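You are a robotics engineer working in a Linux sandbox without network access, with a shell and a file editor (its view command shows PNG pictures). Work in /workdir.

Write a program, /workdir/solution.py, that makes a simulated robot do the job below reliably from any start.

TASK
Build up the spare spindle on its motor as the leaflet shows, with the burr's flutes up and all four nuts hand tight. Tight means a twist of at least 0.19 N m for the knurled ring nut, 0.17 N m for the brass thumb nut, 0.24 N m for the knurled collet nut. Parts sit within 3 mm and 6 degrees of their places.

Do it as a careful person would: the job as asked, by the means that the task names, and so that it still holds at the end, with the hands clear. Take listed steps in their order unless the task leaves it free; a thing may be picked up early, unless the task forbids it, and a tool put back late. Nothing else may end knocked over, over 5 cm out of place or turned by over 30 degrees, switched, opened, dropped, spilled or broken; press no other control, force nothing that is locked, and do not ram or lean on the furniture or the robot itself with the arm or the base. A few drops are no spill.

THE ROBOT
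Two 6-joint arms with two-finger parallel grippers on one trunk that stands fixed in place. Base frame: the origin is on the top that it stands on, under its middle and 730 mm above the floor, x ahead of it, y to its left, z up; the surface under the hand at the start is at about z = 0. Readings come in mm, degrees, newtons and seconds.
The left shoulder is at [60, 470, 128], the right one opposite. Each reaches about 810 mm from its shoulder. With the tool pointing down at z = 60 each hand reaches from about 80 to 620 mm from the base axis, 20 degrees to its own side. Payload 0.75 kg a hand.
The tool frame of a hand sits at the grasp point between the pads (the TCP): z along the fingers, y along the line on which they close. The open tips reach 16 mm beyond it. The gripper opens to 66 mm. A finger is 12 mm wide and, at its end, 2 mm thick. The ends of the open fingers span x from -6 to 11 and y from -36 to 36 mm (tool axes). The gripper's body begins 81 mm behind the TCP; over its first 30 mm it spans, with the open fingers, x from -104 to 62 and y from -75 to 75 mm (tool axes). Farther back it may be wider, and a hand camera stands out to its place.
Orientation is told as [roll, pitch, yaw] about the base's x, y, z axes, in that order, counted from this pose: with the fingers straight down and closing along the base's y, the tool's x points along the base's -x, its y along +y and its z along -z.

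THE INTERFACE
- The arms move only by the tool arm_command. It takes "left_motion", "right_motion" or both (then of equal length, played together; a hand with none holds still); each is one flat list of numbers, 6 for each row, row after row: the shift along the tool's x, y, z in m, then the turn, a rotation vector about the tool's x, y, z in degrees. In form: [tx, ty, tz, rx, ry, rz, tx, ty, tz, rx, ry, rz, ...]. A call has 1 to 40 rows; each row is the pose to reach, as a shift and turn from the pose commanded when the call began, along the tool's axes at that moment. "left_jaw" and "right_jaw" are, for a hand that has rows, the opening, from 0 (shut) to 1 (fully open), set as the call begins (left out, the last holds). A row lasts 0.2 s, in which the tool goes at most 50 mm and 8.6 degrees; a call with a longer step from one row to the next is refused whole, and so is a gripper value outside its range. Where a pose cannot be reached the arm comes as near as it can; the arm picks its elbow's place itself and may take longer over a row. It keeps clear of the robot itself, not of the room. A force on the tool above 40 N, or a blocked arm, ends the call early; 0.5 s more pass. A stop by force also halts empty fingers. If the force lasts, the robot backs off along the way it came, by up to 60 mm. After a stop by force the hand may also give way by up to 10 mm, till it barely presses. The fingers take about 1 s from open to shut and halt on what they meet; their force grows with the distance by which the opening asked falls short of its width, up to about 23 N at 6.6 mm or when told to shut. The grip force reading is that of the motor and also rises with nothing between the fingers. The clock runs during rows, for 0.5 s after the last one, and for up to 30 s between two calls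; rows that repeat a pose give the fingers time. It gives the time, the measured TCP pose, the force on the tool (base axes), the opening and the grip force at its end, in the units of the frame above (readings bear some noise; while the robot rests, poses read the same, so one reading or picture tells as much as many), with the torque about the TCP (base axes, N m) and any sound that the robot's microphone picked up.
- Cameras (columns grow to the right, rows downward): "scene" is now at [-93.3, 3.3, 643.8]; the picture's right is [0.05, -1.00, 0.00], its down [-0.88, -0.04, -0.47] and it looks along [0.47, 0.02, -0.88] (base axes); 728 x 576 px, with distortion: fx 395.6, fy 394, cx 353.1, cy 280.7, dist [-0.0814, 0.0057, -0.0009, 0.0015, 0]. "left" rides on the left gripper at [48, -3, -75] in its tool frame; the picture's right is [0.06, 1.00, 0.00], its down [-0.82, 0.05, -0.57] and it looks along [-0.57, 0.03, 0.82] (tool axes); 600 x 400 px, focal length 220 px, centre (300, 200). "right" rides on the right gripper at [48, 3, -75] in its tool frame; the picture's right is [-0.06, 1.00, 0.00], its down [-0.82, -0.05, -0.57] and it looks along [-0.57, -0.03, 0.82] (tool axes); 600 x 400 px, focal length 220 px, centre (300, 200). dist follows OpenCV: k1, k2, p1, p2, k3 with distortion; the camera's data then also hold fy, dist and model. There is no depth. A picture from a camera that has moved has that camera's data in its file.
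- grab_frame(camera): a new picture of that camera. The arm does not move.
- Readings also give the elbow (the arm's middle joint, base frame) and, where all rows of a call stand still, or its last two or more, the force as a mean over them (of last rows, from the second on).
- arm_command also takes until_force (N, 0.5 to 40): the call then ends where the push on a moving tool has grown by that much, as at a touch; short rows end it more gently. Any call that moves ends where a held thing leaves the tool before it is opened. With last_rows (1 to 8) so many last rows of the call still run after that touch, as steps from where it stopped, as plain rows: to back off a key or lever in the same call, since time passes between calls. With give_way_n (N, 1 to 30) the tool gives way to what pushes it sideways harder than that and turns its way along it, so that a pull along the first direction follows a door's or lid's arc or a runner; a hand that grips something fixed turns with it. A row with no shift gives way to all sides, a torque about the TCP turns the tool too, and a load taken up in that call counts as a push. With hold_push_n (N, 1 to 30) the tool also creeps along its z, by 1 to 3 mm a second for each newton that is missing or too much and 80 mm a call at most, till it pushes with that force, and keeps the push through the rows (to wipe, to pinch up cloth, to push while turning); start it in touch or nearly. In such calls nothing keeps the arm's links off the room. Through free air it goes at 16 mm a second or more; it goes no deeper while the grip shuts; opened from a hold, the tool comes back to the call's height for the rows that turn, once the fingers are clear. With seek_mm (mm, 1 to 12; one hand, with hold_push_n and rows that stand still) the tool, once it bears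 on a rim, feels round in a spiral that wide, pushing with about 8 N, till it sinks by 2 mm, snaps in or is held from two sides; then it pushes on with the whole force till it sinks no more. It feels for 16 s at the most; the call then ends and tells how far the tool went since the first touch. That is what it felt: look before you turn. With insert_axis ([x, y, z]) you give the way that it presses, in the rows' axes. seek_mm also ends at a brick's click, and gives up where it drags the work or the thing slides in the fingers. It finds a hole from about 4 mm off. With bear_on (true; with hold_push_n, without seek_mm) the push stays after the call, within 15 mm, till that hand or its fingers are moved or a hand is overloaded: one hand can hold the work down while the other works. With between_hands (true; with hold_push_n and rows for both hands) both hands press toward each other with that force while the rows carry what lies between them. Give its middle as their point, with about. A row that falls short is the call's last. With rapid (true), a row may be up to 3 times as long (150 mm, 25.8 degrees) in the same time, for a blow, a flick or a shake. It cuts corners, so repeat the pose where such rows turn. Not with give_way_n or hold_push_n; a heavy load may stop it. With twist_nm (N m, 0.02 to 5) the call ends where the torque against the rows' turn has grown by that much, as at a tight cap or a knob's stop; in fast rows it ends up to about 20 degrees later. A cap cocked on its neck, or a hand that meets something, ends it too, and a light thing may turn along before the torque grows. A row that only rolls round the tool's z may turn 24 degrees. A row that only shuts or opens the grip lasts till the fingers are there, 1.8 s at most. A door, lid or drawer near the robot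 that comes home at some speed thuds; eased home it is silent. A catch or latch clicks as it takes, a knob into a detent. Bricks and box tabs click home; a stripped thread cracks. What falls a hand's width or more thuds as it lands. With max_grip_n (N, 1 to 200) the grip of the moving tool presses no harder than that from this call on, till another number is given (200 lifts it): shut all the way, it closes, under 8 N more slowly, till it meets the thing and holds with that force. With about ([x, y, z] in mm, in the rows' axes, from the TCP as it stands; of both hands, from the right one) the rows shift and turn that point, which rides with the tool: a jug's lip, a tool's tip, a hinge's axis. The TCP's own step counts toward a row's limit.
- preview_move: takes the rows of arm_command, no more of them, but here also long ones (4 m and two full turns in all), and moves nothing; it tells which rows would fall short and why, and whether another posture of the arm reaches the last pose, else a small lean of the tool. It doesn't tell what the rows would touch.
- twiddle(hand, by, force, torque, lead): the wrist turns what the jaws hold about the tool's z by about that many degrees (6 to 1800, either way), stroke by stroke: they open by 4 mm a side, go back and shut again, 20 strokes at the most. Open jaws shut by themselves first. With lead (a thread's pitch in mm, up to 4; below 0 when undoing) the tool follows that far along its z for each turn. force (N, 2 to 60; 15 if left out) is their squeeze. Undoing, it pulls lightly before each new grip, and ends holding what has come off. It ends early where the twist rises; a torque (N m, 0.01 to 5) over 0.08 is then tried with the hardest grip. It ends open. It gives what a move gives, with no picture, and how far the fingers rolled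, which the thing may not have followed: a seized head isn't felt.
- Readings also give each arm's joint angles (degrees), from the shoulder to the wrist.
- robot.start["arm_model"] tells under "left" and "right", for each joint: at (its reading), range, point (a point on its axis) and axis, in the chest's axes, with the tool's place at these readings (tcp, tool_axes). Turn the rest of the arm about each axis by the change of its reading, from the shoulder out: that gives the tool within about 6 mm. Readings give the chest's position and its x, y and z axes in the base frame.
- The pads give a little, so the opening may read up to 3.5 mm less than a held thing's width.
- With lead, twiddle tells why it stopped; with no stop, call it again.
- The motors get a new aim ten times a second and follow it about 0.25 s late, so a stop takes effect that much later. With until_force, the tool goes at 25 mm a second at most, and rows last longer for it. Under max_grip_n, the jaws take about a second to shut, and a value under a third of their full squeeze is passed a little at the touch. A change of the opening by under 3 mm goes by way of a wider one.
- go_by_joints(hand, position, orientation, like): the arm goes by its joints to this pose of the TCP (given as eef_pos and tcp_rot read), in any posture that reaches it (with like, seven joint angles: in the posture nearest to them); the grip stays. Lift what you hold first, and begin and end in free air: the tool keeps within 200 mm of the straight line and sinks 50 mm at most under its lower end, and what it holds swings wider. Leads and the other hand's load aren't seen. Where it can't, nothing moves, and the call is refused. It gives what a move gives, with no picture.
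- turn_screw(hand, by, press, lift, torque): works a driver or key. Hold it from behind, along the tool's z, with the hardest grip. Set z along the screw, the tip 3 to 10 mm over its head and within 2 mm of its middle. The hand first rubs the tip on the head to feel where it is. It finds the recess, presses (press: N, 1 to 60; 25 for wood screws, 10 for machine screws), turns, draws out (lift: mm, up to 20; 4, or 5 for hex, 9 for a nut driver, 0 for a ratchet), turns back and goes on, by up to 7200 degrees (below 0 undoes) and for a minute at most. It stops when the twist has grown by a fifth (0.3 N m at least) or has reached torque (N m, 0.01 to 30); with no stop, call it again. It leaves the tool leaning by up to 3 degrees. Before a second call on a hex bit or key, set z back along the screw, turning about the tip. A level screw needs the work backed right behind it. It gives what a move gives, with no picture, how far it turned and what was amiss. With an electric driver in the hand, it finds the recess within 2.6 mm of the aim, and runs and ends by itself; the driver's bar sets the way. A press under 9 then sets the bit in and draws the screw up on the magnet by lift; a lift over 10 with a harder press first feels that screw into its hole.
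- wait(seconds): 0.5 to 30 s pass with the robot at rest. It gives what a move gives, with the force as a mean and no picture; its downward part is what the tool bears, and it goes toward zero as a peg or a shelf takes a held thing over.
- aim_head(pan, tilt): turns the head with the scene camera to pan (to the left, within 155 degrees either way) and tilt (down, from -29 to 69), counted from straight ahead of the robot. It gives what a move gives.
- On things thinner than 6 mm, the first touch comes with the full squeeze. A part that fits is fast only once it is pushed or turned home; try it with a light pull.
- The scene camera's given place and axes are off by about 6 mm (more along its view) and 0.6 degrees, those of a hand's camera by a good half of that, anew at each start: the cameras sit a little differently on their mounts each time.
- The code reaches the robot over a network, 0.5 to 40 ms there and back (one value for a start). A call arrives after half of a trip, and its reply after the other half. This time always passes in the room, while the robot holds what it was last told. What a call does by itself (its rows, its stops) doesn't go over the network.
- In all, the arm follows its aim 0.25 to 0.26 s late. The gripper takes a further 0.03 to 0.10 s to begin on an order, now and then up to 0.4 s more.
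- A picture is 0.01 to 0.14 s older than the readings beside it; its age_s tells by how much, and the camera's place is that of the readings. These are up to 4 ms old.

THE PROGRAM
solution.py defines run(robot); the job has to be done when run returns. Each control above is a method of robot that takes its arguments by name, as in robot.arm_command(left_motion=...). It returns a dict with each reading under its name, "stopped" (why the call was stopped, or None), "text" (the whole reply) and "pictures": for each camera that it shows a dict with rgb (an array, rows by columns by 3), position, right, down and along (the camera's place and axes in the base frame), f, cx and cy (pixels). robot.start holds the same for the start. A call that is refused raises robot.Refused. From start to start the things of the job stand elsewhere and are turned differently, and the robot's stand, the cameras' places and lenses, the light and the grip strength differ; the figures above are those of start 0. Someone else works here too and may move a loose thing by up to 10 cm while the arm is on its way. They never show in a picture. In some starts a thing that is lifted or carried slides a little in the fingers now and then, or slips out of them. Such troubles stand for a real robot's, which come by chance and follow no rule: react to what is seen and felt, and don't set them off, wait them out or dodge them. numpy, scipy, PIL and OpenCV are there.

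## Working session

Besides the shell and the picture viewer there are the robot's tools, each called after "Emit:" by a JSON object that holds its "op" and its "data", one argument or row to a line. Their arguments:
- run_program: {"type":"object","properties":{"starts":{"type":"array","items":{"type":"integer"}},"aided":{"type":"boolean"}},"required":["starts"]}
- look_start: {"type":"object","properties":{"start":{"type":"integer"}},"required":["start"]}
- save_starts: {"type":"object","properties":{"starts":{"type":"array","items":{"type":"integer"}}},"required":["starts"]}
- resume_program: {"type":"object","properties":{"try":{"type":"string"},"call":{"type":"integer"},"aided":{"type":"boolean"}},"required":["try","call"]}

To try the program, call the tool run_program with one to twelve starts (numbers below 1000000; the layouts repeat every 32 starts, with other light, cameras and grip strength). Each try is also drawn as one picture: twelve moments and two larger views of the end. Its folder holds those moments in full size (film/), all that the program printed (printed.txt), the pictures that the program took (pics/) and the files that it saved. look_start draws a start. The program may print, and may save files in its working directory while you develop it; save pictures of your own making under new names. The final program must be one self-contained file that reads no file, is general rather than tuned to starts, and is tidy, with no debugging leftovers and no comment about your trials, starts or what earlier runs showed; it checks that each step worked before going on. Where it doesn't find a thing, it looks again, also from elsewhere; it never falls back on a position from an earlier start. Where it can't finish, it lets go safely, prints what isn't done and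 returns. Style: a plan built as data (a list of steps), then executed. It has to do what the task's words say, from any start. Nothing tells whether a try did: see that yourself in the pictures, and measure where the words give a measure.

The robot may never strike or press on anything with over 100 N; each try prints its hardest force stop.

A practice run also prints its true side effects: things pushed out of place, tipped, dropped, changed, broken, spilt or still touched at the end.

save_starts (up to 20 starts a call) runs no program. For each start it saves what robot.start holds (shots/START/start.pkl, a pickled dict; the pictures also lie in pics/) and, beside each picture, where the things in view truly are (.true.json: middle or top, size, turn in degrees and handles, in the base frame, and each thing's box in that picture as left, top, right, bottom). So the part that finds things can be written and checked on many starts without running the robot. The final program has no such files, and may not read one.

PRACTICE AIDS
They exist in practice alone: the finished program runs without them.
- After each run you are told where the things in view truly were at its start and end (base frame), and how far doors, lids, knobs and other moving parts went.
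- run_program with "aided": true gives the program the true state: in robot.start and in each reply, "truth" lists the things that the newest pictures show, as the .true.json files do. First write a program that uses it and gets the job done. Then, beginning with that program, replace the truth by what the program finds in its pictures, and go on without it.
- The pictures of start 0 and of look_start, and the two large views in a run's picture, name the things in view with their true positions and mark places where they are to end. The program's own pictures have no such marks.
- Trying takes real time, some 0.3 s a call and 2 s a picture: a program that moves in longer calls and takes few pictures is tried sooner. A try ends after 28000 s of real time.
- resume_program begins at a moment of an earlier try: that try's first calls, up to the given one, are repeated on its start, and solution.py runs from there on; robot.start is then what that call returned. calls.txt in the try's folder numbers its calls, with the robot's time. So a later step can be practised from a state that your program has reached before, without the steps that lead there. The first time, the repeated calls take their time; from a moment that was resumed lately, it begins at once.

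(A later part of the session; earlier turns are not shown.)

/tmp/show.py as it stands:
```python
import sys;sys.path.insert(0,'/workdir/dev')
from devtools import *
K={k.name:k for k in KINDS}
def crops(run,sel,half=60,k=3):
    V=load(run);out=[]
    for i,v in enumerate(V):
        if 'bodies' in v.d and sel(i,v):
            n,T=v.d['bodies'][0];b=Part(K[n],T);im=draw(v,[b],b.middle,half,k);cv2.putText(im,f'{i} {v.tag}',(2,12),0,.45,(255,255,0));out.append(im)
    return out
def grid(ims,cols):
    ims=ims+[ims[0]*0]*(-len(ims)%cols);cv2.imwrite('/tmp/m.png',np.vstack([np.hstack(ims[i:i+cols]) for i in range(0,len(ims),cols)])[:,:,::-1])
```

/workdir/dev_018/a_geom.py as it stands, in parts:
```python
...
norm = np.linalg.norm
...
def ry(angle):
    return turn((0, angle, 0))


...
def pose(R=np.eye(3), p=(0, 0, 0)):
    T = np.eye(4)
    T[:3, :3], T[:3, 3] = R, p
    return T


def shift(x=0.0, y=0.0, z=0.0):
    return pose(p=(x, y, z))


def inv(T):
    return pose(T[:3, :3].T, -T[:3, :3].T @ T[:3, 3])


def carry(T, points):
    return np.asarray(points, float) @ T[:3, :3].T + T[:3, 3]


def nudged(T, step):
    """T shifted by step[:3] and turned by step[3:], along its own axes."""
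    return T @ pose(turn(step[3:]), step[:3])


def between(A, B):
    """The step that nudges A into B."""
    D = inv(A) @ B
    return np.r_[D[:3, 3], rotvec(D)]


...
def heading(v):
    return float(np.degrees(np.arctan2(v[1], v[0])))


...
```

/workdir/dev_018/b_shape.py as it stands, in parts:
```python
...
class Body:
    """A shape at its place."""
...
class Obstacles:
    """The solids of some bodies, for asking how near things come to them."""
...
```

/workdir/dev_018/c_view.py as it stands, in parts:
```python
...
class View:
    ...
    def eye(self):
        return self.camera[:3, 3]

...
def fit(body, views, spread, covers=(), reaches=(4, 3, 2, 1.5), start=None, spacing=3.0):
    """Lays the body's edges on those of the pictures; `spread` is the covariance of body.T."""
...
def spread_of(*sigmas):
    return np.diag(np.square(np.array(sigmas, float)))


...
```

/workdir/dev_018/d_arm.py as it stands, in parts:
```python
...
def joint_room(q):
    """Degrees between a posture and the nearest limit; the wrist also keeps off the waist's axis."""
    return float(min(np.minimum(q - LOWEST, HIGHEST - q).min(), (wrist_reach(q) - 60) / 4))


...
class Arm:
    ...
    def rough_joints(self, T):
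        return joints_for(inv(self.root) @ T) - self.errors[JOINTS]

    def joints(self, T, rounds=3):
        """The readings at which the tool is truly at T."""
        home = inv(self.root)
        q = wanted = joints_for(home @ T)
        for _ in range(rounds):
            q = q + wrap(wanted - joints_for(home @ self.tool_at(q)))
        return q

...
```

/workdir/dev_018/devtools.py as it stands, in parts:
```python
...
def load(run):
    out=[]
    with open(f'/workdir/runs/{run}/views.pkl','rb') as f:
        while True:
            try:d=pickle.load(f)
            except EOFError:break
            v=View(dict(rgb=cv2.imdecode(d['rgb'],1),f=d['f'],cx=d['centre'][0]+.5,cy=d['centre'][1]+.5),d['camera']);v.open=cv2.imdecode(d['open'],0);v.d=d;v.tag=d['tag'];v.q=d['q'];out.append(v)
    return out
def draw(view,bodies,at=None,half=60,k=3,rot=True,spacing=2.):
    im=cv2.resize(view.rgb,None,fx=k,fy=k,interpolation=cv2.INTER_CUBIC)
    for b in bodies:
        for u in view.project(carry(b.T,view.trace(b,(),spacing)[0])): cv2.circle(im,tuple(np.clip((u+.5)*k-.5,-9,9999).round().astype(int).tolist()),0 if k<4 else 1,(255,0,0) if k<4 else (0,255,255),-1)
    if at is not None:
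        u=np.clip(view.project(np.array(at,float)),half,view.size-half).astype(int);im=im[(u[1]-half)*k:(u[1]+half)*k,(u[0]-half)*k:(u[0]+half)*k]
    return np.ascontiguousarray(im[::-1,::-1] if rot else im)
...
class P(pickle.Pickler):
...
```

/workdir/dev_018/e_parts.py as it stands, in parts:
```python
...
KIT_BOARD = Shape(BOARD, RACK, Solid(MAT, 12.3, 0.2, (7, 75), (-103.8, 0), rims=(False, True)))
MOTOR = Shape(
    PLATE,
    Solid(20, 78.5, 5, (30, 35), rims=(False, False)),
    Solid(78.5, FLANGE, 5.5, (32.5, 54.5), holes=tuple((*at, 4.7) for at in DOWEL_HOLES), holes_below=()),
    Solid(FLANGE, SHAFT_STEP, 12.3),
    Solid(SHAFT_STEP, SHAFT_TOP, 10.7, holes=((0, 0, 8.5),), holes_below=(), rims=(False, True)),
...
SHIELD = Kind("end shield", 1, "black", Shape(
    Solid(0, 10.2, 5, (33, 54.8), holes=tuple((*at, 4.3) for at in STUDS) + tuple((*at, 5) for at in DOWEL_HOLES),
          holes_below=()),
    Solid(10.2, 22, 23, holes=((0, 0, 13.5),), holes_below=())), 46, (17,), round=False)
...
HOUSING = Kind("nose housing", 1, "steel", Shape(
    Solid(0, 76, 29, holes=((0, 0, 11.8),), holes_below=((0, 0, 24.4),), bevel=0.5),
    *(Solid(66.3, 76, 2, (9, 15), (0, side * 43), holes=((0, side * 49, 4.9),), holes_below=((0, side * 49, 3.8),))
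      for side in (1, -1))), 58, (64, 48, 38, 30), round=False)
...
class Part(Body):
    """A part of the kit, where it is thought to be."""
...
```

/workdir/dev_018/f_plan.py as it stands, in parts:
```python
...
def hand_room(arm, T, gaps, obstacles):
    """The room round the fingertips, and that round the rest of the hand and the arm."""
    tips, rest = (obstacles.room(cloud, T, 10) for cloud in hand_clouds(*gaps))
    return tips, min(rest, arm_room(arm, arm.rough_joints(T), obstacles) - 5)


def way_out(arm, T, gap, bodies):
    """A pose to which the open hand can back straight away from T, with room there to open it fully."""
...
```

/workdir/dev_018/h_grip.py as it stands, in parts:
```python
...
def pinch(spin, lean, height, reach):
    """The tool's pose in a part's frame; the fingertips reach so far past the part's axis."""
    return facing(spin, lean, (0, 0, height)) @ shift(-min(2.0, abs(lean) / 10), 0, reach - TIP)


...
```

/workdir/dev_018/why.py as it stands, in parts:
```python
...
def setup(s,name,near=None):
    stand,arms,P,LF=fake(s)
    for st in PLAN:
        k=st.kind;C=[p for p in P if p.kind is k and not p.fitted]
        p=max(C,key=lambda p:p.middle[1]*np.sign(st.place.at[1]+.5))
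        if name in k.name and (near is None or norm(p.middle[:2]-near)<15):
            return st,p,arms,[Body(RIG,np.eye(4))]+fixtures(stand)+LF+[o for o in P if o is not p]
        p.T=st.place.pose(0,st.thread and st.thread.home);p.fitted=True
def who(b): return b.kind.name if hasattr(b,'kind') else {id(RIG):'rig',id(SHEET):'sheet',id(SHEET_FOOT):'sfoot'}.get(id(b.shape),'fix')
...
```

```bash
cd /tmp; export OPENBLAS_NUM_THREADS=1; cat > /tmp/t6.py <<'E'
from show import *
for s in (27,2,4,14):
    V=[v for v in load(f'018_start{s}') if v.tag in('hand','after')]
    i0=[i for i,v in enumerate(V) if v.tag=='after' and 'housing' in v.d['bodies'][0][0]][-1]
    print('--',s)
    for v in V[i0:]:
        n,T=v.d['bodies'][0]
        if 'collet' in n:break
        if norm(T[:2,3])>70:continue
        cov=[Part(K[n],T)]*('housing' not in n)
        m=fit(Body(MOTOR,np.eye(4)),[v],spread_of(1,1,1,.3,.3,1),cov+[Part(HOUSING,shift(z=104)),Part(SHIELD,shift(z=94))],(3,2,1.5,1.5))
        f=fit(Body(HOUSING.shape,m.T@shift(z=104)),[v],spread_of(1,1,1,2,2,3),cov+[Body(MOTOR,m.T)],(3,2,1.5,1.5),spacing=2)
        H=inv(m.T)@f.T
        print(v.tag,n[-9:],T[:3,3].round(),'| H',between(shift(z=104),H).round(1),'ears',carry(H,[(0,49,76),(0,-49,76)])[:,2].round(1),round(f.share,2),f.count,round(m.share,2))
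E
timeout 500 python t6.py
```

```text
-- 27
after e housing [  0.  -1. 103.] | H [ 0.2 -0.5 -0.8 -0.2  0.2  0.1] ears [179.  179.4] 0.75 419 0.0
hand thumb nut [  0.  49. 208.] | H [ 0.2 -0.1  0.1  0.  -0.4 -0.4] ears [180.1 180.1] 0.44 267 0.0
after thumb nut [  0.  50. 182.] | H [ 0.2  0.1 -0.3 -0.3  0.1  0.3] ears [179.5 180. ] 0.83 335 0.0
hand thumb nut [ -0. -49. 204.] | H [ 0.1  0.8 -0.4 -0.7 -0.   0.1] ears [179.  180.3] 0.58 229 0.41
after thumb nut [ -0. -49. 180.] | H [-0.1 -0.2 -0.4 -0.6  0.2 -1.5] ears [179.1 180.1] 0.81 296 0.57
hand dust ring [  1.  -1. 233.] | H [-0.3  0.1 -0.4 -0.3  0.1 -0.7] ears [179.4 179.9] 0.68 294 0.62
after dust ring [  0.   0. 180.] | H [-0.2  0.1 -0.6 -0.5  0.1 -1.5] ears [179.  179.8] 0.73 395 0.48
-- 2
after e housing [ -0.  -0. 103.] | H [-0.1 -0.8 -0.4 -0.1  0.4  0.4] ears [179.6 179.7] 0.73 495 0.65
hand thumb nut [ -0.  50. 204.] | H [-0.2 -0.  -0.6  0.3  0.2  0.6] ears [179.6 179.2] 0.4 279 0.0
after thumb nut [  0.  49. 180.] | H [-0.4  0.3 -0.3 -0.4  0.3  0.5] ears [179.4 180. ] 0.85 341 0.0
hand thumb nut [ -1. -49. 209.] | H [ 0.3  1.1  0.5  0.8 -0.1 -0.8] ears [181.2 179.8] 0.39 307 0.64
after thumb nut [ -2. -50. 185.] | H [-0.2  0.2 -0.6 -0.2  0.3 -0.8] ears [179.2 179.5] 0.59 296 0.69
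after thumb nut [ -2. -50. 180.] | H [-1.2  0.1 -0.2 -0.3  0.1 -1.2] ears [179.5 180. ] 0.83 251 0.29
after thumb nut [ -2. -49. 180.] | H [-1.3  0.2 -0.4 -0.1  0.2  0.7] ears [179.5 179.6] 0.62 311 0.48
hand dust ring [ -1.   0. 231.] | H [-1.7 -0.3 -0.3 -0.4  0.4  0.8] ears [179.4 180. ] 0.57 311 0.37
after dust ring [ -1.  -0. 180.] | H [-1.5 -0.7 -1.3 -0.6  0.6  0.8] ears [178.2 179.2] 0.44 373 0.47
-- 4
after e housing [  0.  -1. 104.] | H [ 0.4 -0.7  0.1  0.1 -0.7 -1.1] ears [180.2 179.9] 0.88 267 0.0
hand thumb nut [  0.  49. 204.] | H [-0.2 -1.   0.2  0.1 -0.1 -0.8] ears [180.2 180.1] 0.45 300 0.0
after thumb nut [  0.  49. 180.] | H [-0.3 -0.5  0.1 -0.9 -0.1 -0.2] ears [179.3 180.9] 0.76 328 0.0
hand thumb nut [  1. -48. 212.] | H [ 0.1  0.2 -0.   0.6 -0.6 -0.1] ears [180.5 179.4] 0.41 307 0.12
after thumb nut [  0. -55. 182.] | H [ 0.1 -0.1 -0.   0.   0.6 -1.6] ears [180. 180.] 0.13 289 0.18
after thumb nut [ -0. -56. 182.] | H [ 0.1 -0.2  0.4  0.5 -0.6 -0.2] ears [180.8 180. ] 0.15 313 0.15
hand dust ring [  5.  -6. 230.] | H [ 0.   0.1 -0.  -0.3 -0.2  0.4] ears [179.8 180.2] 0.16 363 0.22
after dust ring [  5.  -6. 180.] | H [ 0.3  0.2  0.1  0.3 -0.3  0.1] ears [180.3 179.8] 0.17 380 0.16
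-- 14
after e housing [  0.  -1. 104.] | H [ 0.5 -0.6 -0.2  0.1  0.3 -0.5] ears [179.9 179.7] 0.89 291 0.0
hand thumb nut [  1.  49. 205.] | H [-0.1 -0.4  0.1  0.2 -0.3 -0.8] ears [180.2 179.9] 0.42 301 0.0
after thumb nut [  0.  49. 180.] | H [-0.  -0.8 -0.1 -0.9 -0.  -0.3] ears [179.1 180.6] 0.77 314 0.0
hand thumb nut [ -2. -49. 209.] | H [-0.1  0.1  0.9  0.5 -0.3  0. ] ears [181.3 180.4] 0.43 304 0.15
after thumb nut [ -1. -49. 181.] | H [-0.3 -0.3 -0.4 -0.6  0.1  0.2] ears [179.1 180.1] 0.66 318 0.55
hand dust ring [ -2.   0. 233.] | H [-0.5 -0.5 -0.1 -0.   0.2  0.7] ears [179.8 179.9] 0.71 274 0.46
after dust ring [ -0.  -0. 180.] | H [-0.8 -0.8 -0.5 -0.4  0.4  0.1] ears [179.2 179.9] 0.62 361 0.44
```

```bash
for s in 14 4; do /tmp/L 018 $s | awk '/^== brass thumb/{n++} /^== dust/{exit} n==2' | grep " roll \|sits\|TRUE\|MOTOR\|TROU" | cut -c1-110; echo; done; python3 - <<'E'
import json
L=[json.loads(l) for l in open('/workdir/runs/018_start14/calls.jsonl')]
for d in L[600:632]:print(d['n'],d['call'][:6],d['right_joint angles'][-1],d['right_wrist_torque'],d['right_wrist_force'],d['right_finger_gap'],d['right_eef_pos'])
E
```

```text
 inspect brass thumb nut [ 18.25 -215.73 19.25] 0 True 0.9 37 TRUE [ 18. -216. 20.] tilt 0 yaw -147.0
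 inspect brass thumb nut [ 17.77 -215.91 19.6 ] 0 True 0.85 72 TRUE [ 18. -216. 20.] tilt 0 yaw -147.0
 close 0.95 [ 0.15 0.04 0.01 0.03 -0. -0.01] 0.82 TRUE [ 18. -216. 20.] tilt 0 yaw -147.0
 held foot [ -2.07 -49.02 209.34] mid [ -2. -48.84 216.69] 1.5 TRUE [ -2. -49. 217.] tilt 0 yaw -133.0
 roll 132 186.2 [-0.16 0.97 3.47] 20.5 [6.7, 13.8, -0.7] 0.03 0.0 False
 roll 259 185.5 [0.13 0.08 8.66] 21.0 [4.2, 8.8, 8.8] 0.03 0.0 False
 roll 259 184.8 [-0.16 1.35 5.02] 20.3 [1.3, 4.0, 1.9] -0.02 0.0 False
 roll 259 184.1 [0.08 0.02 8.21] 20.5 [-0.6, -2.7, 0.6] 0.05 0.0 False
 roll 260 183.3 [ 0.13 -0.53 2.08] 20.8 [0.8, 1.7, -0.5] 0.03 0.0 False
 roll 259 182.6 [ 0.34 -0.07 5.86] 20.2 [3.9, 7.6, 7.2] -0.01 0.0 False
 roll 258 181.9 [-0.22 -0.17 4.6 ] 20.8 [0.7, 1.6, 8.1] 0.06 0.08 False
 roll 268 181.2 [-0.44 -0.8 0.4 ] 20.6 [3.0, 4.6, 12.1] 0.05 0.2 True
 roll 125 180.8 [-1.06 -0.8 4.4 ] 20.8 [-0.6, -3.4, -1.3] 0.15 0.26 True
 roll 22 180.8 [ 1.83 -1.62 4.82] 20.4 [0.2, -1.5, -0.1] 0.26 0.25 True
 sits 0.96 0.98 [ -0.72 -49.33 181.45] 0.9
 TRUE [ -2. -50. 188.] tilt 0 yaw 4.0 (1365.1, 694)

 inspect brass thumb nut [ 23.8 -334.6 19.24] 0 True 0.68 27 TRUE [ 24. -335. 20.] tilt 0 yaw 9.0
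 inspect brass thumb nut [ 24.05 -334.6 19.1 ] 0 True 0.71 62 TRUE [ 24. -335. 20.] tilt 0 yaw 9.0
 close 0.87 [-0.23 -0.25 -0.12 0.05 -0.01 -0.03] 0.77 TRUE [ 24. -335. 20.] tilt 0 yaw 9.0
 held foot [ 1.44 -47.93 212.02] mid [ 1.51 -47.84 219.37] 0.8 TRUE [ 1. -48. 220.] tilt 0 yaw 39.0
 roll 127 184.8 [-0.39 -0.33 5.33] 20.5 [-1.7, -2.1, -8.4] 0.04 0.0 False
 roll 259 184.1 [-0.82 0.62 8.77] 20.8 [-3.3, -4.2, -2.9] 0.04 0.0 False
 roll 259 183.3 [-0.68 -0.01 5.33] 20.9 [3.1, 4.8, 4.0] 0.0 0.0 False
 roll 259 182.6 [-0.89 1.03 7.56] 20.4 [-1.0, -2.6, 0.1] 0.04 0.0 False
 roll 259 181.9 [-0.65 0.33 4.02] 20.9 [-4.0, -6.6, -2.9] 0.04 0.0 False
 roll 259 181.2 [-0.67 0.55 4.84] 20.6 [-3.7, -7.7, -1.4] 0.06 0.0 False
 roll 96 180.9 [-0.35 -1.88 12.09] 20.3 [-3.5, -9.5, 3.1] 0.05 0.09 False
 roll 133 180.5 [-0.83 -0.59 1.11] 20.5 [-3.4, -5.3, 3.7] 0.06 0.06 False
 TROUBLE the brass thumb nut is not between the fingers (1052.1, 608)
 MOTOR [ 4.18 -6.2 -4.65] 0.23 0.65 191
 sits 0.84 0.85 [ 0.03 -55.24 181.52] 0.9
 TRUE [ 0. -55. 189.] tilt 0 yaw 151.0 (1066.2, 613)
 MOTOR [ 4.25 -6.19 -4.92] 0.53 0.57 190
 roll 146 181.1 [-0.98 -0.77 3.15] 20.5 [-2.4, -4.6, 4.4] 0.17 0.17 True
 roll 49 181.0 [-3.55 2.77 6.44] 20.3 [-1.6, -4.0, -4.6] 0.22 0.18 True
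 roll 101 180.7 [-0.87 -1.38 4.78] 20.7 [-1.4, -5.6, -3.3] 0.12 0.24 True
 MOTOR [ 4.13 -6.23 -5.17] 0.57 0.63 201
 sits 0.6 0.61 [ -0.46 -55.54 182.12] 1.4
 TRUE [ -1. -55. 188.] tilt 0 yaw -109.0 (1219.9, 687)

601 arm_co -127.0 [-0.02, -0.14, -0.1] [6.2, 2.2, -1.5] 28.6 [306.2, -24.4, 196.8]
602 arm_co -125.1 [-0.03, -0.02, 0.02] [5.2, 12.4, 4.0] 28.9 [295.6, -20.2, 199.4]
603 arm_co -124.9 [-0.08, -0.02, -0.01] [4.2, 6.7, 0.4] 28.9 [286.1, -16.0, 200.3]
604 arm_co -125.3 [-0.15, 0.09, 0.01] [3.0, 6.4, 3.7] 28.9 [290.8, -17.6, 201.0]
605 arm_co -125.4 [-0.16, 0.11, -0.03] [2.6, 8.0, 3.0] 28.9 [291.1, -17.4, 200.2]
606 arm_co -125.4 [-0.09, 0.13, -0.01] [0.4, 1.9, 0.7] 28.9 [291.1, -17.4, 200.2]
607 arm_co -125.4 [0.26, -0.03, 0.01] [-4.1, -7.9, -1.3] 20.9 [291.3, -18.3, 200.5]
608 arm_co -116.6 [0.02, 0.01, -0.03] [3.2, 6.8, 8.6] 20.9 [291.3, -18.2, 200.5]
609 go_by_ -116.9 [0.06, -0.02, 0.08] [-2.4, -2.9, 6.6] 20.9 [291.3, -18.1, 200.5]
610 arm_co -107.1 [0.02, 0.14, 0.09] [0.6, 0.1, 7.6] 20.9 [291.3, -18.1, 200.5]
611 arm_co -97.4 [0.1, 0.07, 0.1] [-1.4, -5.2, 4.2] 20.9 [291.3, -17.9, 200.4]
612 arm_co -87.3 [0.04, 0.12, 0.12] [-2.2, -4.3, 5.3] 20.9 [291.3, -17.8, 200.3]
613 arm_co -78.3 [-0.06, 0.11, 0.11] [1.7, 4.4, 11.3] 20.9 [291.3, -17.8, 200.2]
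614 arm_co -68.8 [-0.07, 0.13, 0.09] [0.3, 2.1, 8.3] 20.9 [291.4, -17.6, 200.4]
615 arm_co -58.7 [0.09, 0.08, 0.12] [-0.5, -2.9, 4.0] 20.9 [291.5, -17.5, 200.4]
616 arm_co -49.5 [-0.14, 0.19, 0.14] [1.8, 3.3, 10.1] 20.9 [291.5, -17.5, 200.3]
617 arm_co -41.7 [0.1, 0.07, 0.11] [-0.4, -0.9, 6.4] 20.9 [291.6, -17.5, 200.3]
618 arm_co -32.2 [-0.13, 0.25, 0.11] [3.2, 6.7, 13.5] 20.9 [291.7, -17.5, 200.2]
619 arm_co -22.5 [0.01, 0.18, 0.12] [2.1, 4.2, 9.2] 20.9 [291.8, -17.5, 200.2]
620 arm_co -13.4 [0.22, -0.02, 0.14] [-0.2, -1.7, 3.4] 20.9 [291.9, -17.6, 200.2]
621 arm_co -5.7 [0.14, -0.09, 0.12] [0.2, -0.7, 4.4] 20.9 [292.2, -17.5, 199.7]
622 arm_co 3.5 [0.18, -0.01, 0.14] [-2.0, -4.5, 4.5] 20.9 [292.3, -17.6, 199.7]
623 arm_co 11.2 [-0.03, 0.11, 0.13] [2.0, 4.4, 10.2] 20.9 [292.3, -17.7, 199.6]
624 arm_co 19.8 [-0.05, 0.1, 0.13] [2.2, 4.2, 9.3] 20.9 [292.4, -17.8, 199.6]
625 arm_co 28.2 [0.27, 0.01, 0.15] [-0.1, -1.2, 6.6] 20.9 [292.4, -17.9, 199.5]
626 arm_co 35.3 [0.0, 0.09, 0.13] [1.3, 3.2, 8.8] 20.9 [292.4, -18.0, 199.5]
627 arm_co 44.0 [0.19, -0.1, 0.17] [0.3, -3.4, 3.4] 20.9 [292.4, -18.3, 199.6]
628 arm_co 50.2 [0.14, 0.05, 0.1] [1.0, 0.3, 6.7] 20.9 [292.4, -18.4, 199.5]
629 arm_co 59.8 [0.29, 0.01, 0.17] [0.1, -1.9, 5.9] 20.9 [292.4, -18.5, 199.5]
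630 arm_co 65.9 [0.34, -0.1, 0.12] [-1.1, -6.1, 2.8] 20.9 [292.3, -18.5, 199.5]
631 arm_co 74.7 [0.22, 0.02, 0.19] [0.0, -1.3, 5.6] 20.9 [292.3, -18.6, 199.4]
632 arm_co 79.7 [0.01, 0.11, 0.17] [0.3, -0.1, 8.9] 20.9 [292.3, -18.6, 199.4]
```

```bash
/tmp/L 018 20 "== end shield" | grep -v "down\|MOTOR" | cut -c1-260 | head -32; echo; /tmp/L 018 28 "== nose housing" | grep -v "fits" | cut -c1-200 | awk '/down/{d++; if(d%4)next} {print}' | head -40
```

```text
== end shield (287.1, 131)
 inspect end shield [-81.89 386.69 18.68] 6 False 0.92 187 TRUE [-82. 386. 18.] tilt 6 yaw 42.0
 inspect end shield [-80.87 386.04 16.48] 5 False 0.69 207 TRUE [-82. 386. 18.] tilt 6 yaw 42.0
 grip end shield left 15.2 lean 10 [-1.95 0. 29.94] to [249. 180.] 1 [-18. -19. 151. 0. 55. 8.] [-27. 47. 55. -4. 80. -69.]
 close 0.94 [ 0.14 0.32 1.66 0.99 -0.11 -0.05] 0.81 TRUE [-82. 386. 18.] tilt 6 yaw 42.0
 at [ 0.63 -2.04 1.79 0.54 0.15 0.03] [-1.6, -0.4, 0.7]
 shut 46.6 [ 0.17 -1.58 1.81 0.44 0.05 0.03]
 fits ([0.0, 0.2, -0.5, -0.4, -1.6, -0.4], 0.35) ([-0.9, 0.6, 0.4, 0.2, -9.8, 1.7], 0.78) 0.96
 held foot [251.54 181.11 20.53] mid [250.2 179.97 31.39] 9.2 TRUE [250. 180. 31.] tilt 9 yaw 108.0
 fits ([-0.0, 0.0, 0.0, 0.1, -0.1, 0.0], 0.77) ([-0.0, 0.0, 0.0, 0.1, -0.1, 0.0], 0.77) 0.75
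 held foot [249.24 178.62 19.37] mid [249.18 178.63 30.37] 0.3 TRUE [249. 179. 30.] tilt 0 yaw 110.0
 inspect end shield [253.24 175.84 11.02] 0 True 0.41 36 TRUE [250. 178. 19.] tilt 12 yaw 108.0
 inspect end shield [251.13 177.24 11.18] 0 True 0.38 47 TRUE [250. 178. 19.] tilt 12 yaw 108.0
 inspect end shield [250.68 178.6 11.08] 0 True 0.42 109 TRUE [250. 178. 19.] tilt 12 yaw 108.0
 TROUBLE the end shield is not where it was (376.2, 167)
 found [] unclear []
 found [(' bearing', [41.0, 360.0, 15.0], 20, 0.8), ('ring nut', [-164.0, -274.0, 5.0], 0, 0.74), ('ust ring', [-13.0, -287.0, 17.0], 0, 0.84), ('ing burr', [95.0, -290.0, 43.0], 2, 0.81), ('s spacer', [113.0, 383.0, 8.0], 0, 0.72), ('humb nut', [134.0, -46.0,
 found [] unclear [('llet nut', [243.0, 130.0, 16.0], 8)]
 found [] unclear [(' bearing', [287.0, 208.0, 6.0], 21)]
 found [(' bearing', [42.0, 360.0, 13.0], 15, 0.83), ('ring nut', [-164.0, -274.0, 5.0], 0, 0.77), ('ust ring', [-13.0, -287.0, 17.0], 0, 0.73), ('ing burr', [95.0, -290.0, 43.0], 1, 0.82), ('humb nut', [159.0, -268.0, 11.0], 82, 0.77), ('humb nut', [134.0, -4
 found [] unclear [('llet nut', [240.0, 131.0, 15.0], 19), ('llet nut', [240.0, 131.0, 15.0], 12), ('llet nut', [254.0, 176.0, 16.0], 7), ('llet nut', [214.0, 217.0, 15.0], 6)]
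 found [] unclear [('llet nut', [259.0, 230.0, 16.0], 8), ('llet nut', [240.0, 128.0, 16.0], 6), ('llet nut', [260.0, 181.0, 16.0], 1)]
 TROUBLE the end shield is nowhere to be seen (627.9, 283)
 found [] unclear [('llet nut', [259.0, 230.0, 16.0], 8), ('llet nut', [240.0, 128.0, 16.0], 6), ('llet nut', [260.0, 181.0, 16.0], 1)]
 found [] unclear [('llet nut', [259.0, 230.0, 16.0], 8), ('llet nut', [240.0, 128.0, 16.0], 6)]
 found [] unclear []
 found [(' bearing', [42.0, 362.0, 11.0], 14, 0.82), ('ring nut', [-164.0, -274.0, 5.0], 0, 0.75), ('ust ring', [-13.0, -287.0, 17.0], 0, 0.7), ('ing burr', [95.0, -290.0, 43.0], 0, 0.85), ('s spacer', [113.0, 384.0, 8.0], 0, 0.77), ('humb nut', [133.0, -46.0,
 found [] unclear [('llet nut', [231.0, 157.0, 15.0], 16), ('llet nut', [240.0, 131.0, 15.0], 15), ('llet nut', [260.0, 173.0, 15.0], 8)]
 found [] unclear [(' bearing', [287.0, 208.0, 6.0], 22), ('llet nut', [259.0, 230.0, 16.0], 20), ('llet nut', [256.0, 185.0, 16.0], 7)]
 TROUBLE the end shield is nowhere to be seen (953.6, 374)
END cpu 370 (981.1, 375)

== nose housing (564.6, 385)
 inspect nose housing [-206.28 168.1 29.15] 89 True 0.75 117 TRUE [-206. 170. 29.] tilt 90 yaw 104.0
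 inspect nose housing [-205.38 169.15 29.67] 90 True 0.66 204 TRUE [-206. 170. 29.] tilt 90 yaw 104.0
 grip nose housing left 11.2 lean 70 [37.71 0. 23.2 ] to [0 0] 1 [-103. -5. 140. 34. 47. 36.] [ -85. 24. 99. 76. 73. -118.]
 close 0.93 [ 0.68 -0.71 -0.44 -0.02 -0.14 -1.06] 0.95 TRUE [-206. 170. 29.] tilt 90 yaw 104.0
 at [-0.88 0.65 -0.7 -0.23 -0.25 -0.03] [-1.2, -0.7, 0.6]
 shut 57.7 [-0.48 1.01 -0.79 -0.27 -0.21 -0.22]
 held foot [ -1.05 1.03 226.97] mid [ -0.41 0.66 264.96] 1.1 TRUE [ -1. 1. 265.] tilt 2 yaw -89.0
 down 2.7 [-0.99 -0.22] 213.7 [-0.4, -0.8, 1.0] 1.0
 down 2.8 [ 0.44 -0.65] 158.8 [-0.8, -0.2, 0.3] 0.4
 down 2.9 [0.69 0.02] 147.4 [-1.1, 1.9, 0.3] 1.0
 down 2.6 [-0.02 -0.23] 133.1 [-0.6, 0.0, -0.4] 0.4
 down 3.9 [ 0.2 -0.18] 121.2 [-0.4, 1.4, 0.2] 0.9
 down 1.7 [ 0.22 -0.04] 113.8 [-1.0, 1.4, 1.5] 1.1
 down 0.2 [ 0.22 -0.22] 105.3 [-1.7, 2.6, 3.7] 0.8
 sits 0.96 0.96 [ 0.74 -0.47 105.02] 0.2
 TRUE [ 0. 0. 142.] tilt 0 yaw -90.0 (685.8, 433)
== brass thumb nut (685.8, 433)
 TROUBLE no free way for the left arm (685.8, 433)
 TROUBLE no free way for the left arm (685.8, 433)
 TROUBLE no free way for the left arm (685.8, 433)
 TROUBLE no free way for the left arm (685.8, 433)
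 TROUBLE no free way for the left arm (685.8, 433)
 TROUBLE no free way for the left arm (685.8, 433)
 TROUBLE no free way for the left arm (685.8, 433)
 TROUBLE no free way for the left arm (685.8, 433)
 TROUBLE no free way for the left arm (685.8, 433)
 TROUBLE no free way for the left arm (685.8, 433)
END cpu 361 (685.8, 433)
```

```bash
cd /tmp; export OPENBLAS_NUM_THREADS=1; cat > /tmp/t7.py <<'E'
from show import *
V=[v for v in load('018_start20') if v.tag=='inspect' and 'shield' in v.d['bodies'][0][0]]
ims=[cv2.resize(v.rgb[::-1,::-1],None,fx=.9,fy=.9) for v in V[-3:-1]]
import glob
f=sorted(glob.glob('/workdir/runs/018_start28/film/*'));print(f[-4:])
for g in f[-2:]:
    im=cv2.imread(g)[:,:,::-1];ims.append(cv2.resize(im,(540,360)))
grid(ims,2)
E
timeout 500 python t7.py
```

```text
['/workdir/runs/018_start28/film/08_350s.png', '/workdir/runs/018_start28/film/09_436s.png', '/workdir/runs/018_start28/film/10_545s.png', '/workdir/runs/018_start28/film/11_687s.png']
```

View /tmp/m.png

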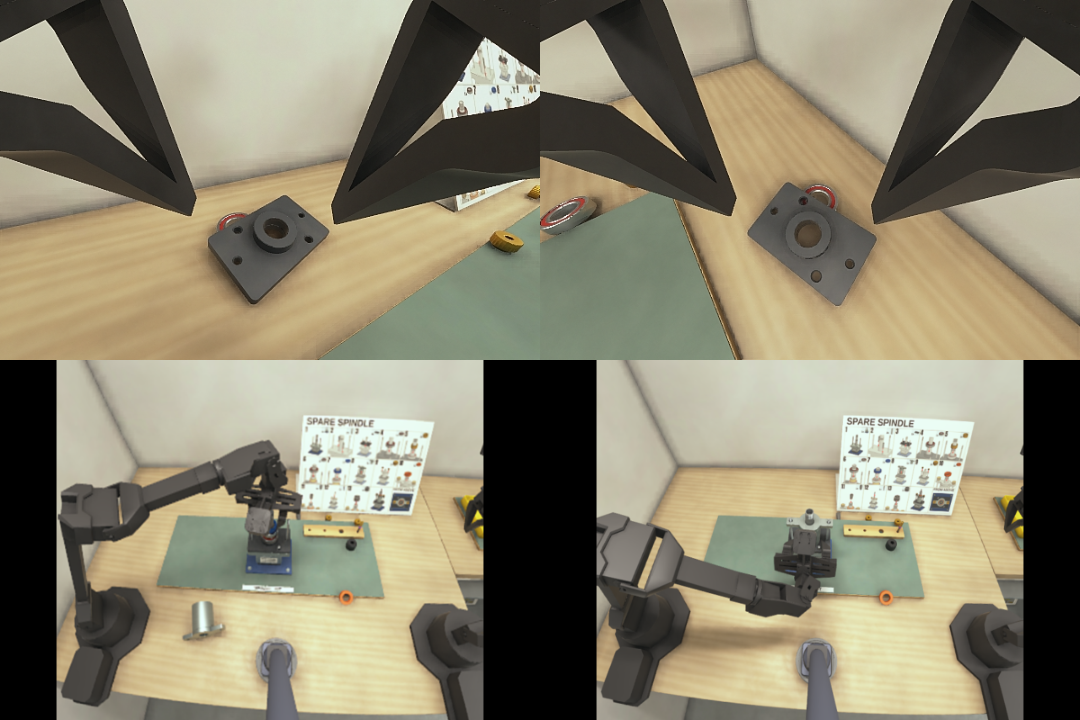

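```bash
/tmp/L 018 20 "" "== steel" | grep -v "MOTOR" | sed 's/\.0,/,/g; s/\.0\]/]/g' | cut -c1-620 | head -12; cd /tmp; export OPENBLAS_NUM_THREADS=1; python3 - <<'E'
import json
L=[json.loads(l) for l in open('/workdir/runs/018_start28/calls.jsonl')]
for d in L[-7:]:print(d['n'],d['call'][:6],d.get('left_joint angles'),d.get('left_eef_pos'),d.get('left_tcp_rot'),d.get('left_finger_gap'),d.get('left_wrist_force'),len(d['args'].get('left_motion',[]))//6)
E
```

```text
 found [(' bearing', [286, 208, 6], 0, 0.81), (' bearing', [42, 360, 13], 16, 0.8), ('ring nut', [-164, -274, 5], 0, 0.73), ('ust ring', [-13, -287, 17], 0, 0.62), ('s spacer', [113, 383, 8], 0, 0.7), ('humb nut', [159, -268, 12], 82, 0.73), ('humb nut', [134, -46, 20], 3, 0.87), ('d shield', [-82, 385, 19], 6, 0.88), (' housing', [-198, 83, 29], 90, 0.83), ('llet nut', [-2, -378, 12], 0, 0.83), ('g collet', [98, -327, 25], 0, 0.76), ('el dowel', [13, -113, 27], 0, 0.77)] unclear [('ing burr', [90, -293, 45], 16), ('ing burr', [90, -293, 45], 16), ('el dowel', [-183, 113, 3], 12), ('el dowel', [-130, 339, 16], 11
 found [] unclear [('ing burr', [90, -293, 45], 16), ('el dowel', [-183, 113, 3], 12), ('el dowel', [-130, 339, 16], 11), ('el dowel', [-24, -338, 27], 10), ('el dowel', [-192, 48, 3], 6)]
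 inspect gold trimming burr [ 95.02 -289.87 42.29] 1 False 0.89 24 TRUE [ 95. -290. 43.] tilt 0 yaw -90.0
 inspect gold trimming burr [ 95.07 -289.84 42.29] 0 False 0.84 47 TRUE [ 95. -290. 43.] tilt 0 yaw -90.0
 found [] unclear [('el dowel', [-183, 113, 3], 12), ('el dowel', [-4, -359, 15], 11), ('el dowel', [-130, 339, 16], 11), ('el dowel', [-163, 65, 4], 9), ('el dowel', [-186, 58, 4], 4)]
 inspect steel dowel [-175.54 108.38 14.86] 0 True 0.64 8 TRUE [ 13. -113. 27.] tilt 0 yaw 26.0
 inspect steel dowel [-182.78 117.28 3.57] 90 True 0.57 17 TRUE [ 13. -113. 27.] tilt 0 yaw 26.0
 inspect steel dowel [-181.18 107.44 3.5 ] 90 True 0.63 16 TRUE [ 13. -113. 27.] tilt 0 yaw 26.0
 inspect steel dowel [ -0.38 -355.66 19.32] 35 False 0.57 11 TRUE [ -24. -338. 27.] tilt 0 yaw -15.0
 inspect steel dowel [ -9.48 -368.61 3.47] 90 True 0.49 7 TRUE [ -24. -338. 27.] tilt 0 yaw -15.0
 inspect steel dowel [ -13.35 -369.52 9.5 ] 27 False 0.48 11 TRUE [ -24. -338. 27.] tilt 0 yaw -15.0
 inspect steel dowel [-123.16 347.48 11.14] 19 False 0.56 5 TRUE [ 13. -113. 27.] tilt 0 yaw 26.0
427 arm_co [85.0, 23.4, 0.0, 98.3, -74.8, 73.2, 115.6] [283.2, 35.9, 148.9] [6.1, -68.4, -8.6] 57.7 [-0.8, 0.4, 1.1] 1
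428 arm_co [85.0, 23.7, 0.0, 98.5, -74.9, 73.0, 116.2] [283.2, 36.0, 145.9] [6.1, -68.4, -8.6] 57.7 [-1.3, 0.2, 0.7] 1
429 arm_co [85.0, 23.8, 0.0, 98.6, -75.2, 73.0, 116.7] [283.3, 35.8, 145.7] [5.2, -68.7, -7.8] 57.7 [-1.7, 2.6, 3.7] 1
430 arm_co [85.0, 23.8, 0.0, 98.6, -75.3, 73.1, 116.8] [283.4, 36.0, 145.8] [5.3, -68.8, -7.8] 66.0 [0.3, 2.3, 0.2] 2
431 arm_co [86.6, 26.7, 0.0, 100.7, -76.2, 73.1, 122.3] [271.6, 37.1, 116.1] [5.0, -69.0, -7.6] 66.0 [-1.1, -0.7, 2.2] 5
432 arm_co [86.6, 26.7, 0.0, 100.7, -76.3, 73.1, 122.4] [271.7, 37.0, 116.0] [4.9, -69.1, -7.5] 66.0 [0.1, -0.2, 3.3] 2
433 grab_f None None None None None 0
```

```bash
cd /tmp; export OPENBLAS_NUM_THREADS=1; cat > /tmp/t8.py <<'E'
import sys;sys.path.insert(0,'/workdir/dev')
from why import *
st,p,arms,B=setup(28,'thumb');a=arms[0]
a.q=np.array([-85.0,23.8,98.6,75.3,73.1,-116.8]);T0=a.tool
T=pose(T0[:3,:3],(0,0,0));T=shift(0,0,104)@pinch(heading(-T[:3,0]*(1,1,0)+T[:3,2]*(1,1,0)),70,38,6)
print(T0[:3,3],T[:3,3],a.joints(T).round(),heading(T0[:3,2]))
T=shift(0,0,104)@pinch(0,70,38,6);print(a.joints(T).round())
O=Obstacles(B);print(hand_room(a,T,(66,),O))
for length,slant,lean in[(50,0,0),(35,0,0),(50,20,0),(50,-20,0),(35,45,0),(35,-45,0),(35,70,0),(35,-70,0),(35,0,15),(35,0,30),(50,0,15),(50,0,30)]:
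    move=np.r_[ry(-slant)@(0,0,-length),0,-lean,0];P=[nudged(T,move*s) for s in(.08,.3,.6,1)]
    print(length,slant,lean,(P[-1]-T)[:3,3].round(),[np.round(hand_room(a,x,(66,),O),1).tolist() for x in P],round(joint_room(a.rough_joints(P[-1]))),who(min(B,key=lambda b:min(hand_room(a,P[-1],(66,),Obstacles([b]))))))
print((way_out(a,T,66,B)-T)[:3,3])
E
timeout 500 python t8.py
```

```text
[ -6.46   5.53 145.48] [ -8.88   0.58 147.37] [ -85.   24.   99.   77.   73. -119.] -2.1044659065117455
[ -86.   26.   95.   75.   76. -119.]
(np.float64(4.225908269773505), np.float64(8.259749116696966))
50 0 0 [-47.   0.  17.] [[4.0, 9.6], [4.6, 2.8], [9.7, -10.2], [10.0, -26.7]] 33 fix
35 0 0 [-33.   0.  12.] [[4.0, 9.2], [4.1, 6.8], [6.0, -2.4], [10.0, -14.4]] 35 fix
50 20 0 [-50.   0.   0.] [[4.0, 9.7], [4.7, 2.0], [10.0, -11.8], [10.0, -29.2]] 33 fix
50 -20 0 [-38.   0.  32.] [[4.0, 8.4], [4.2, 5.3], [6.8, -5.4], [10.0, -19.2]] 34 fix
35 45 0 [-32.   0. -15.] [[4.0, 9.2], [4.0, 7.1], [5.8, -1.8], [7.7, -13.4]] 35 fix
35 -45 0 [-15.   0.  32.] [[4.1, 7.3], [3.7, 5.6], [-0.1, 7.7], [-3.5, 2.2]] 37 nose housing
35 70 0 [-22.   0. -27.] [[4.1, 8.9], [4.0, 9.7], [4.5, 3.4], [2.0, -5.0]] 36 fix
35 -70 0 [ 0.  0. 35.] [[4.2, 6.3], [1.2, 1.1], [-4.1, 1.8], [-4.5, 6.6]] 39 nose housing
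35 0 15 [-33.   0.  12.] [[4.0, 9.3], [4.0, 2.3], [6.0, -10.1], [10.0, -24.3]] 33 fix
35 0 30 [-33.   0.  12.] [[4.0, 9.4], [4.0, -1.0], [6.1, -13.3], [10.0, -22.4]] 23 fix
50 0 15 [-47.   0.  17.] [[4.0, 9.8], [4.5, -1.6], [9.7, -17.7], [10.0, -35.8]] 31 fix
50 0 30 [-47.   0.  17.] [[4.0, 9.9], [4.5, -4.9], [9.8, -20.8], [10.0, -34.0]] 22 fix
[-11.97   0.   -32.89]
```

```bash
/tmp/L 018 23 "== brass thumb" "TROUBLE" | grep -v "down" | cut -c1-190 | head -40; cd /tmp; export OPENBLAS_NUM_THREADS=1; cat > /tmp/t9.py <<'E'
from show import *
V=load('018_start23')
I=[i for i,v in enumerate(V) if v.tag=='hand' and 'thumb' in v.d['bodies'][0][0] and norm(v.d['bodies'][0][1][:2,3])<70][0]
ims=[]
for v in V[I-3:I+1]:
    im=draw(v,[Body(MOTOR,np.eye(4)),Body(KIT_BOARD,np.eye(4))] if not v.open.fill(1) else 0,k=1,spacing=4);cv2.putText(im,v.tag,(2,12),0,.5,(255,255,0));ims.append(im)
grid(ims,2)
E
timeout 500 python t9.py
```

```text
== brass thumb nut (1316.6, 579)
 inspect brass thumb nut [ -96.09 -218.17 19.22] 0 True 0.7 35 TRUE [ -96. -218. 20.] tilt 0 yaw 39.0
 inspect brass thumb nut [ -95.99 -217.91 19.07] 0 True 0.73 67 TRUE [ -96. -218. 20.] tilt 0 yaw 39.0
 grip brass thumb nut right 5.4 lean 10 [ 2.74 -0. 20.05] to [-183. 60.] 1 [ 64. -1. 133. 2. 37. -11.] [86. 42. 67. -0. 60. -3.]
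 close 0.7 [-0.24 0.52 -0.01 0.06 0.01 0. ] 0.85 TRUE [ -96. -218. 20.] tilt 0 yaw 39.0
 at [ 0.47 0.23 0.39 -0.14 0.31 0.01] [0.1, 1.4, -3.3]
 shut 20.5 [-1.18 0.5 -0.91 -0.25 -0.3 -0.09]
 fits ([-0.3, -0.3, 0.2, 0.2, -0.8, -0.2], 0.66) ([-0.3, -0.3, 0.2, 0.2, -0.8, -0.2], 0.66) 0.81
 held foot [-184.41 60.77 17.11] mid [-184.48 60.66 24.46] 1.0 TRUE [-185. 59. 26.] tilt 1 yaw 54.0
 inspect brass thumb nut [-182.05 58.4 7.28] 0 True 0.86 41 TRUE [-183. 59. 8.] tilt 0 yaw 53.0
 MOTOR [ 0. -0.3 -0.28] 0.51 0.52 136
 inspect brass thumb nut [-182.38 61.22 7.29] 0 True 0.44 23 TRUE [-183. 59. 8.] tilt 0 yaw 53.0
 inspect brass thumb nut [-182.38 58.92 7.58] 0 True 0.55 60 TRUE [-183. 59. 8.] tilt 0 yaw 53.0
 grip brass thumb nut left 0.2 lean 0 [ 0. 0. 20.2] to [ 0 49] 1 [-82. 16. 111. -3. 53. 9.] [-58. 17. 70. -3. 92. 1.]
 close 0.88 [ 0.09 -0.23 -0.09 -0.06 0.01 -0.01] 0.78 TRUE [-183. 59. 8.] tilt 0 yaw 53.0
 at [-0.39 0.44 0.32 -0.31 -0.08 -0.12] [0.4, -1.2, 2.9]
 shut 20.5 [ 0.47 -0.76 0.95 0.08 0.03 -0.42]
 MOTOR [-0.54 -3.66 -0.3 ] 0.47 0.76 186
 fits ([0.6, 0.0, 1.1, 0.0, 0.6, -0.0], 0.68) ([0.7, 0.1, 1.1, 0.0, -0.5, -0.0], 0.7) 0.7
 held foot [ -0.72 53.27 203.37] mid [ -0.64 53.13 210.71] 1.2 TRUE [ -1. 54. 211.] tilt 1 yaw 84.0
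 MOTOR [ -0.36 -18.13 -0.33] 0.37 0.66 178
 fits ([-0.1, -0.0, 0.3, -0.0, -0.1, -0.0], 0.69) ([-0.1, -0.0, 0.3, -0.0, -0.1, -0.0], 0.69) 0.59
 held foot [ 0.33 56.13 190.05] mid [ 0.3 56.19 197.4 ] 0.5 TRUE [ 0. 57. 198.] tilt 1 yaw 83.0
 peck 191.6
 roll 126 180.8 [-0.21 0.16 2.59] 20.5 [0.4, -0.1, -1.5] 0.0 0.0 False
 # 639 arm_command heard: thud
```

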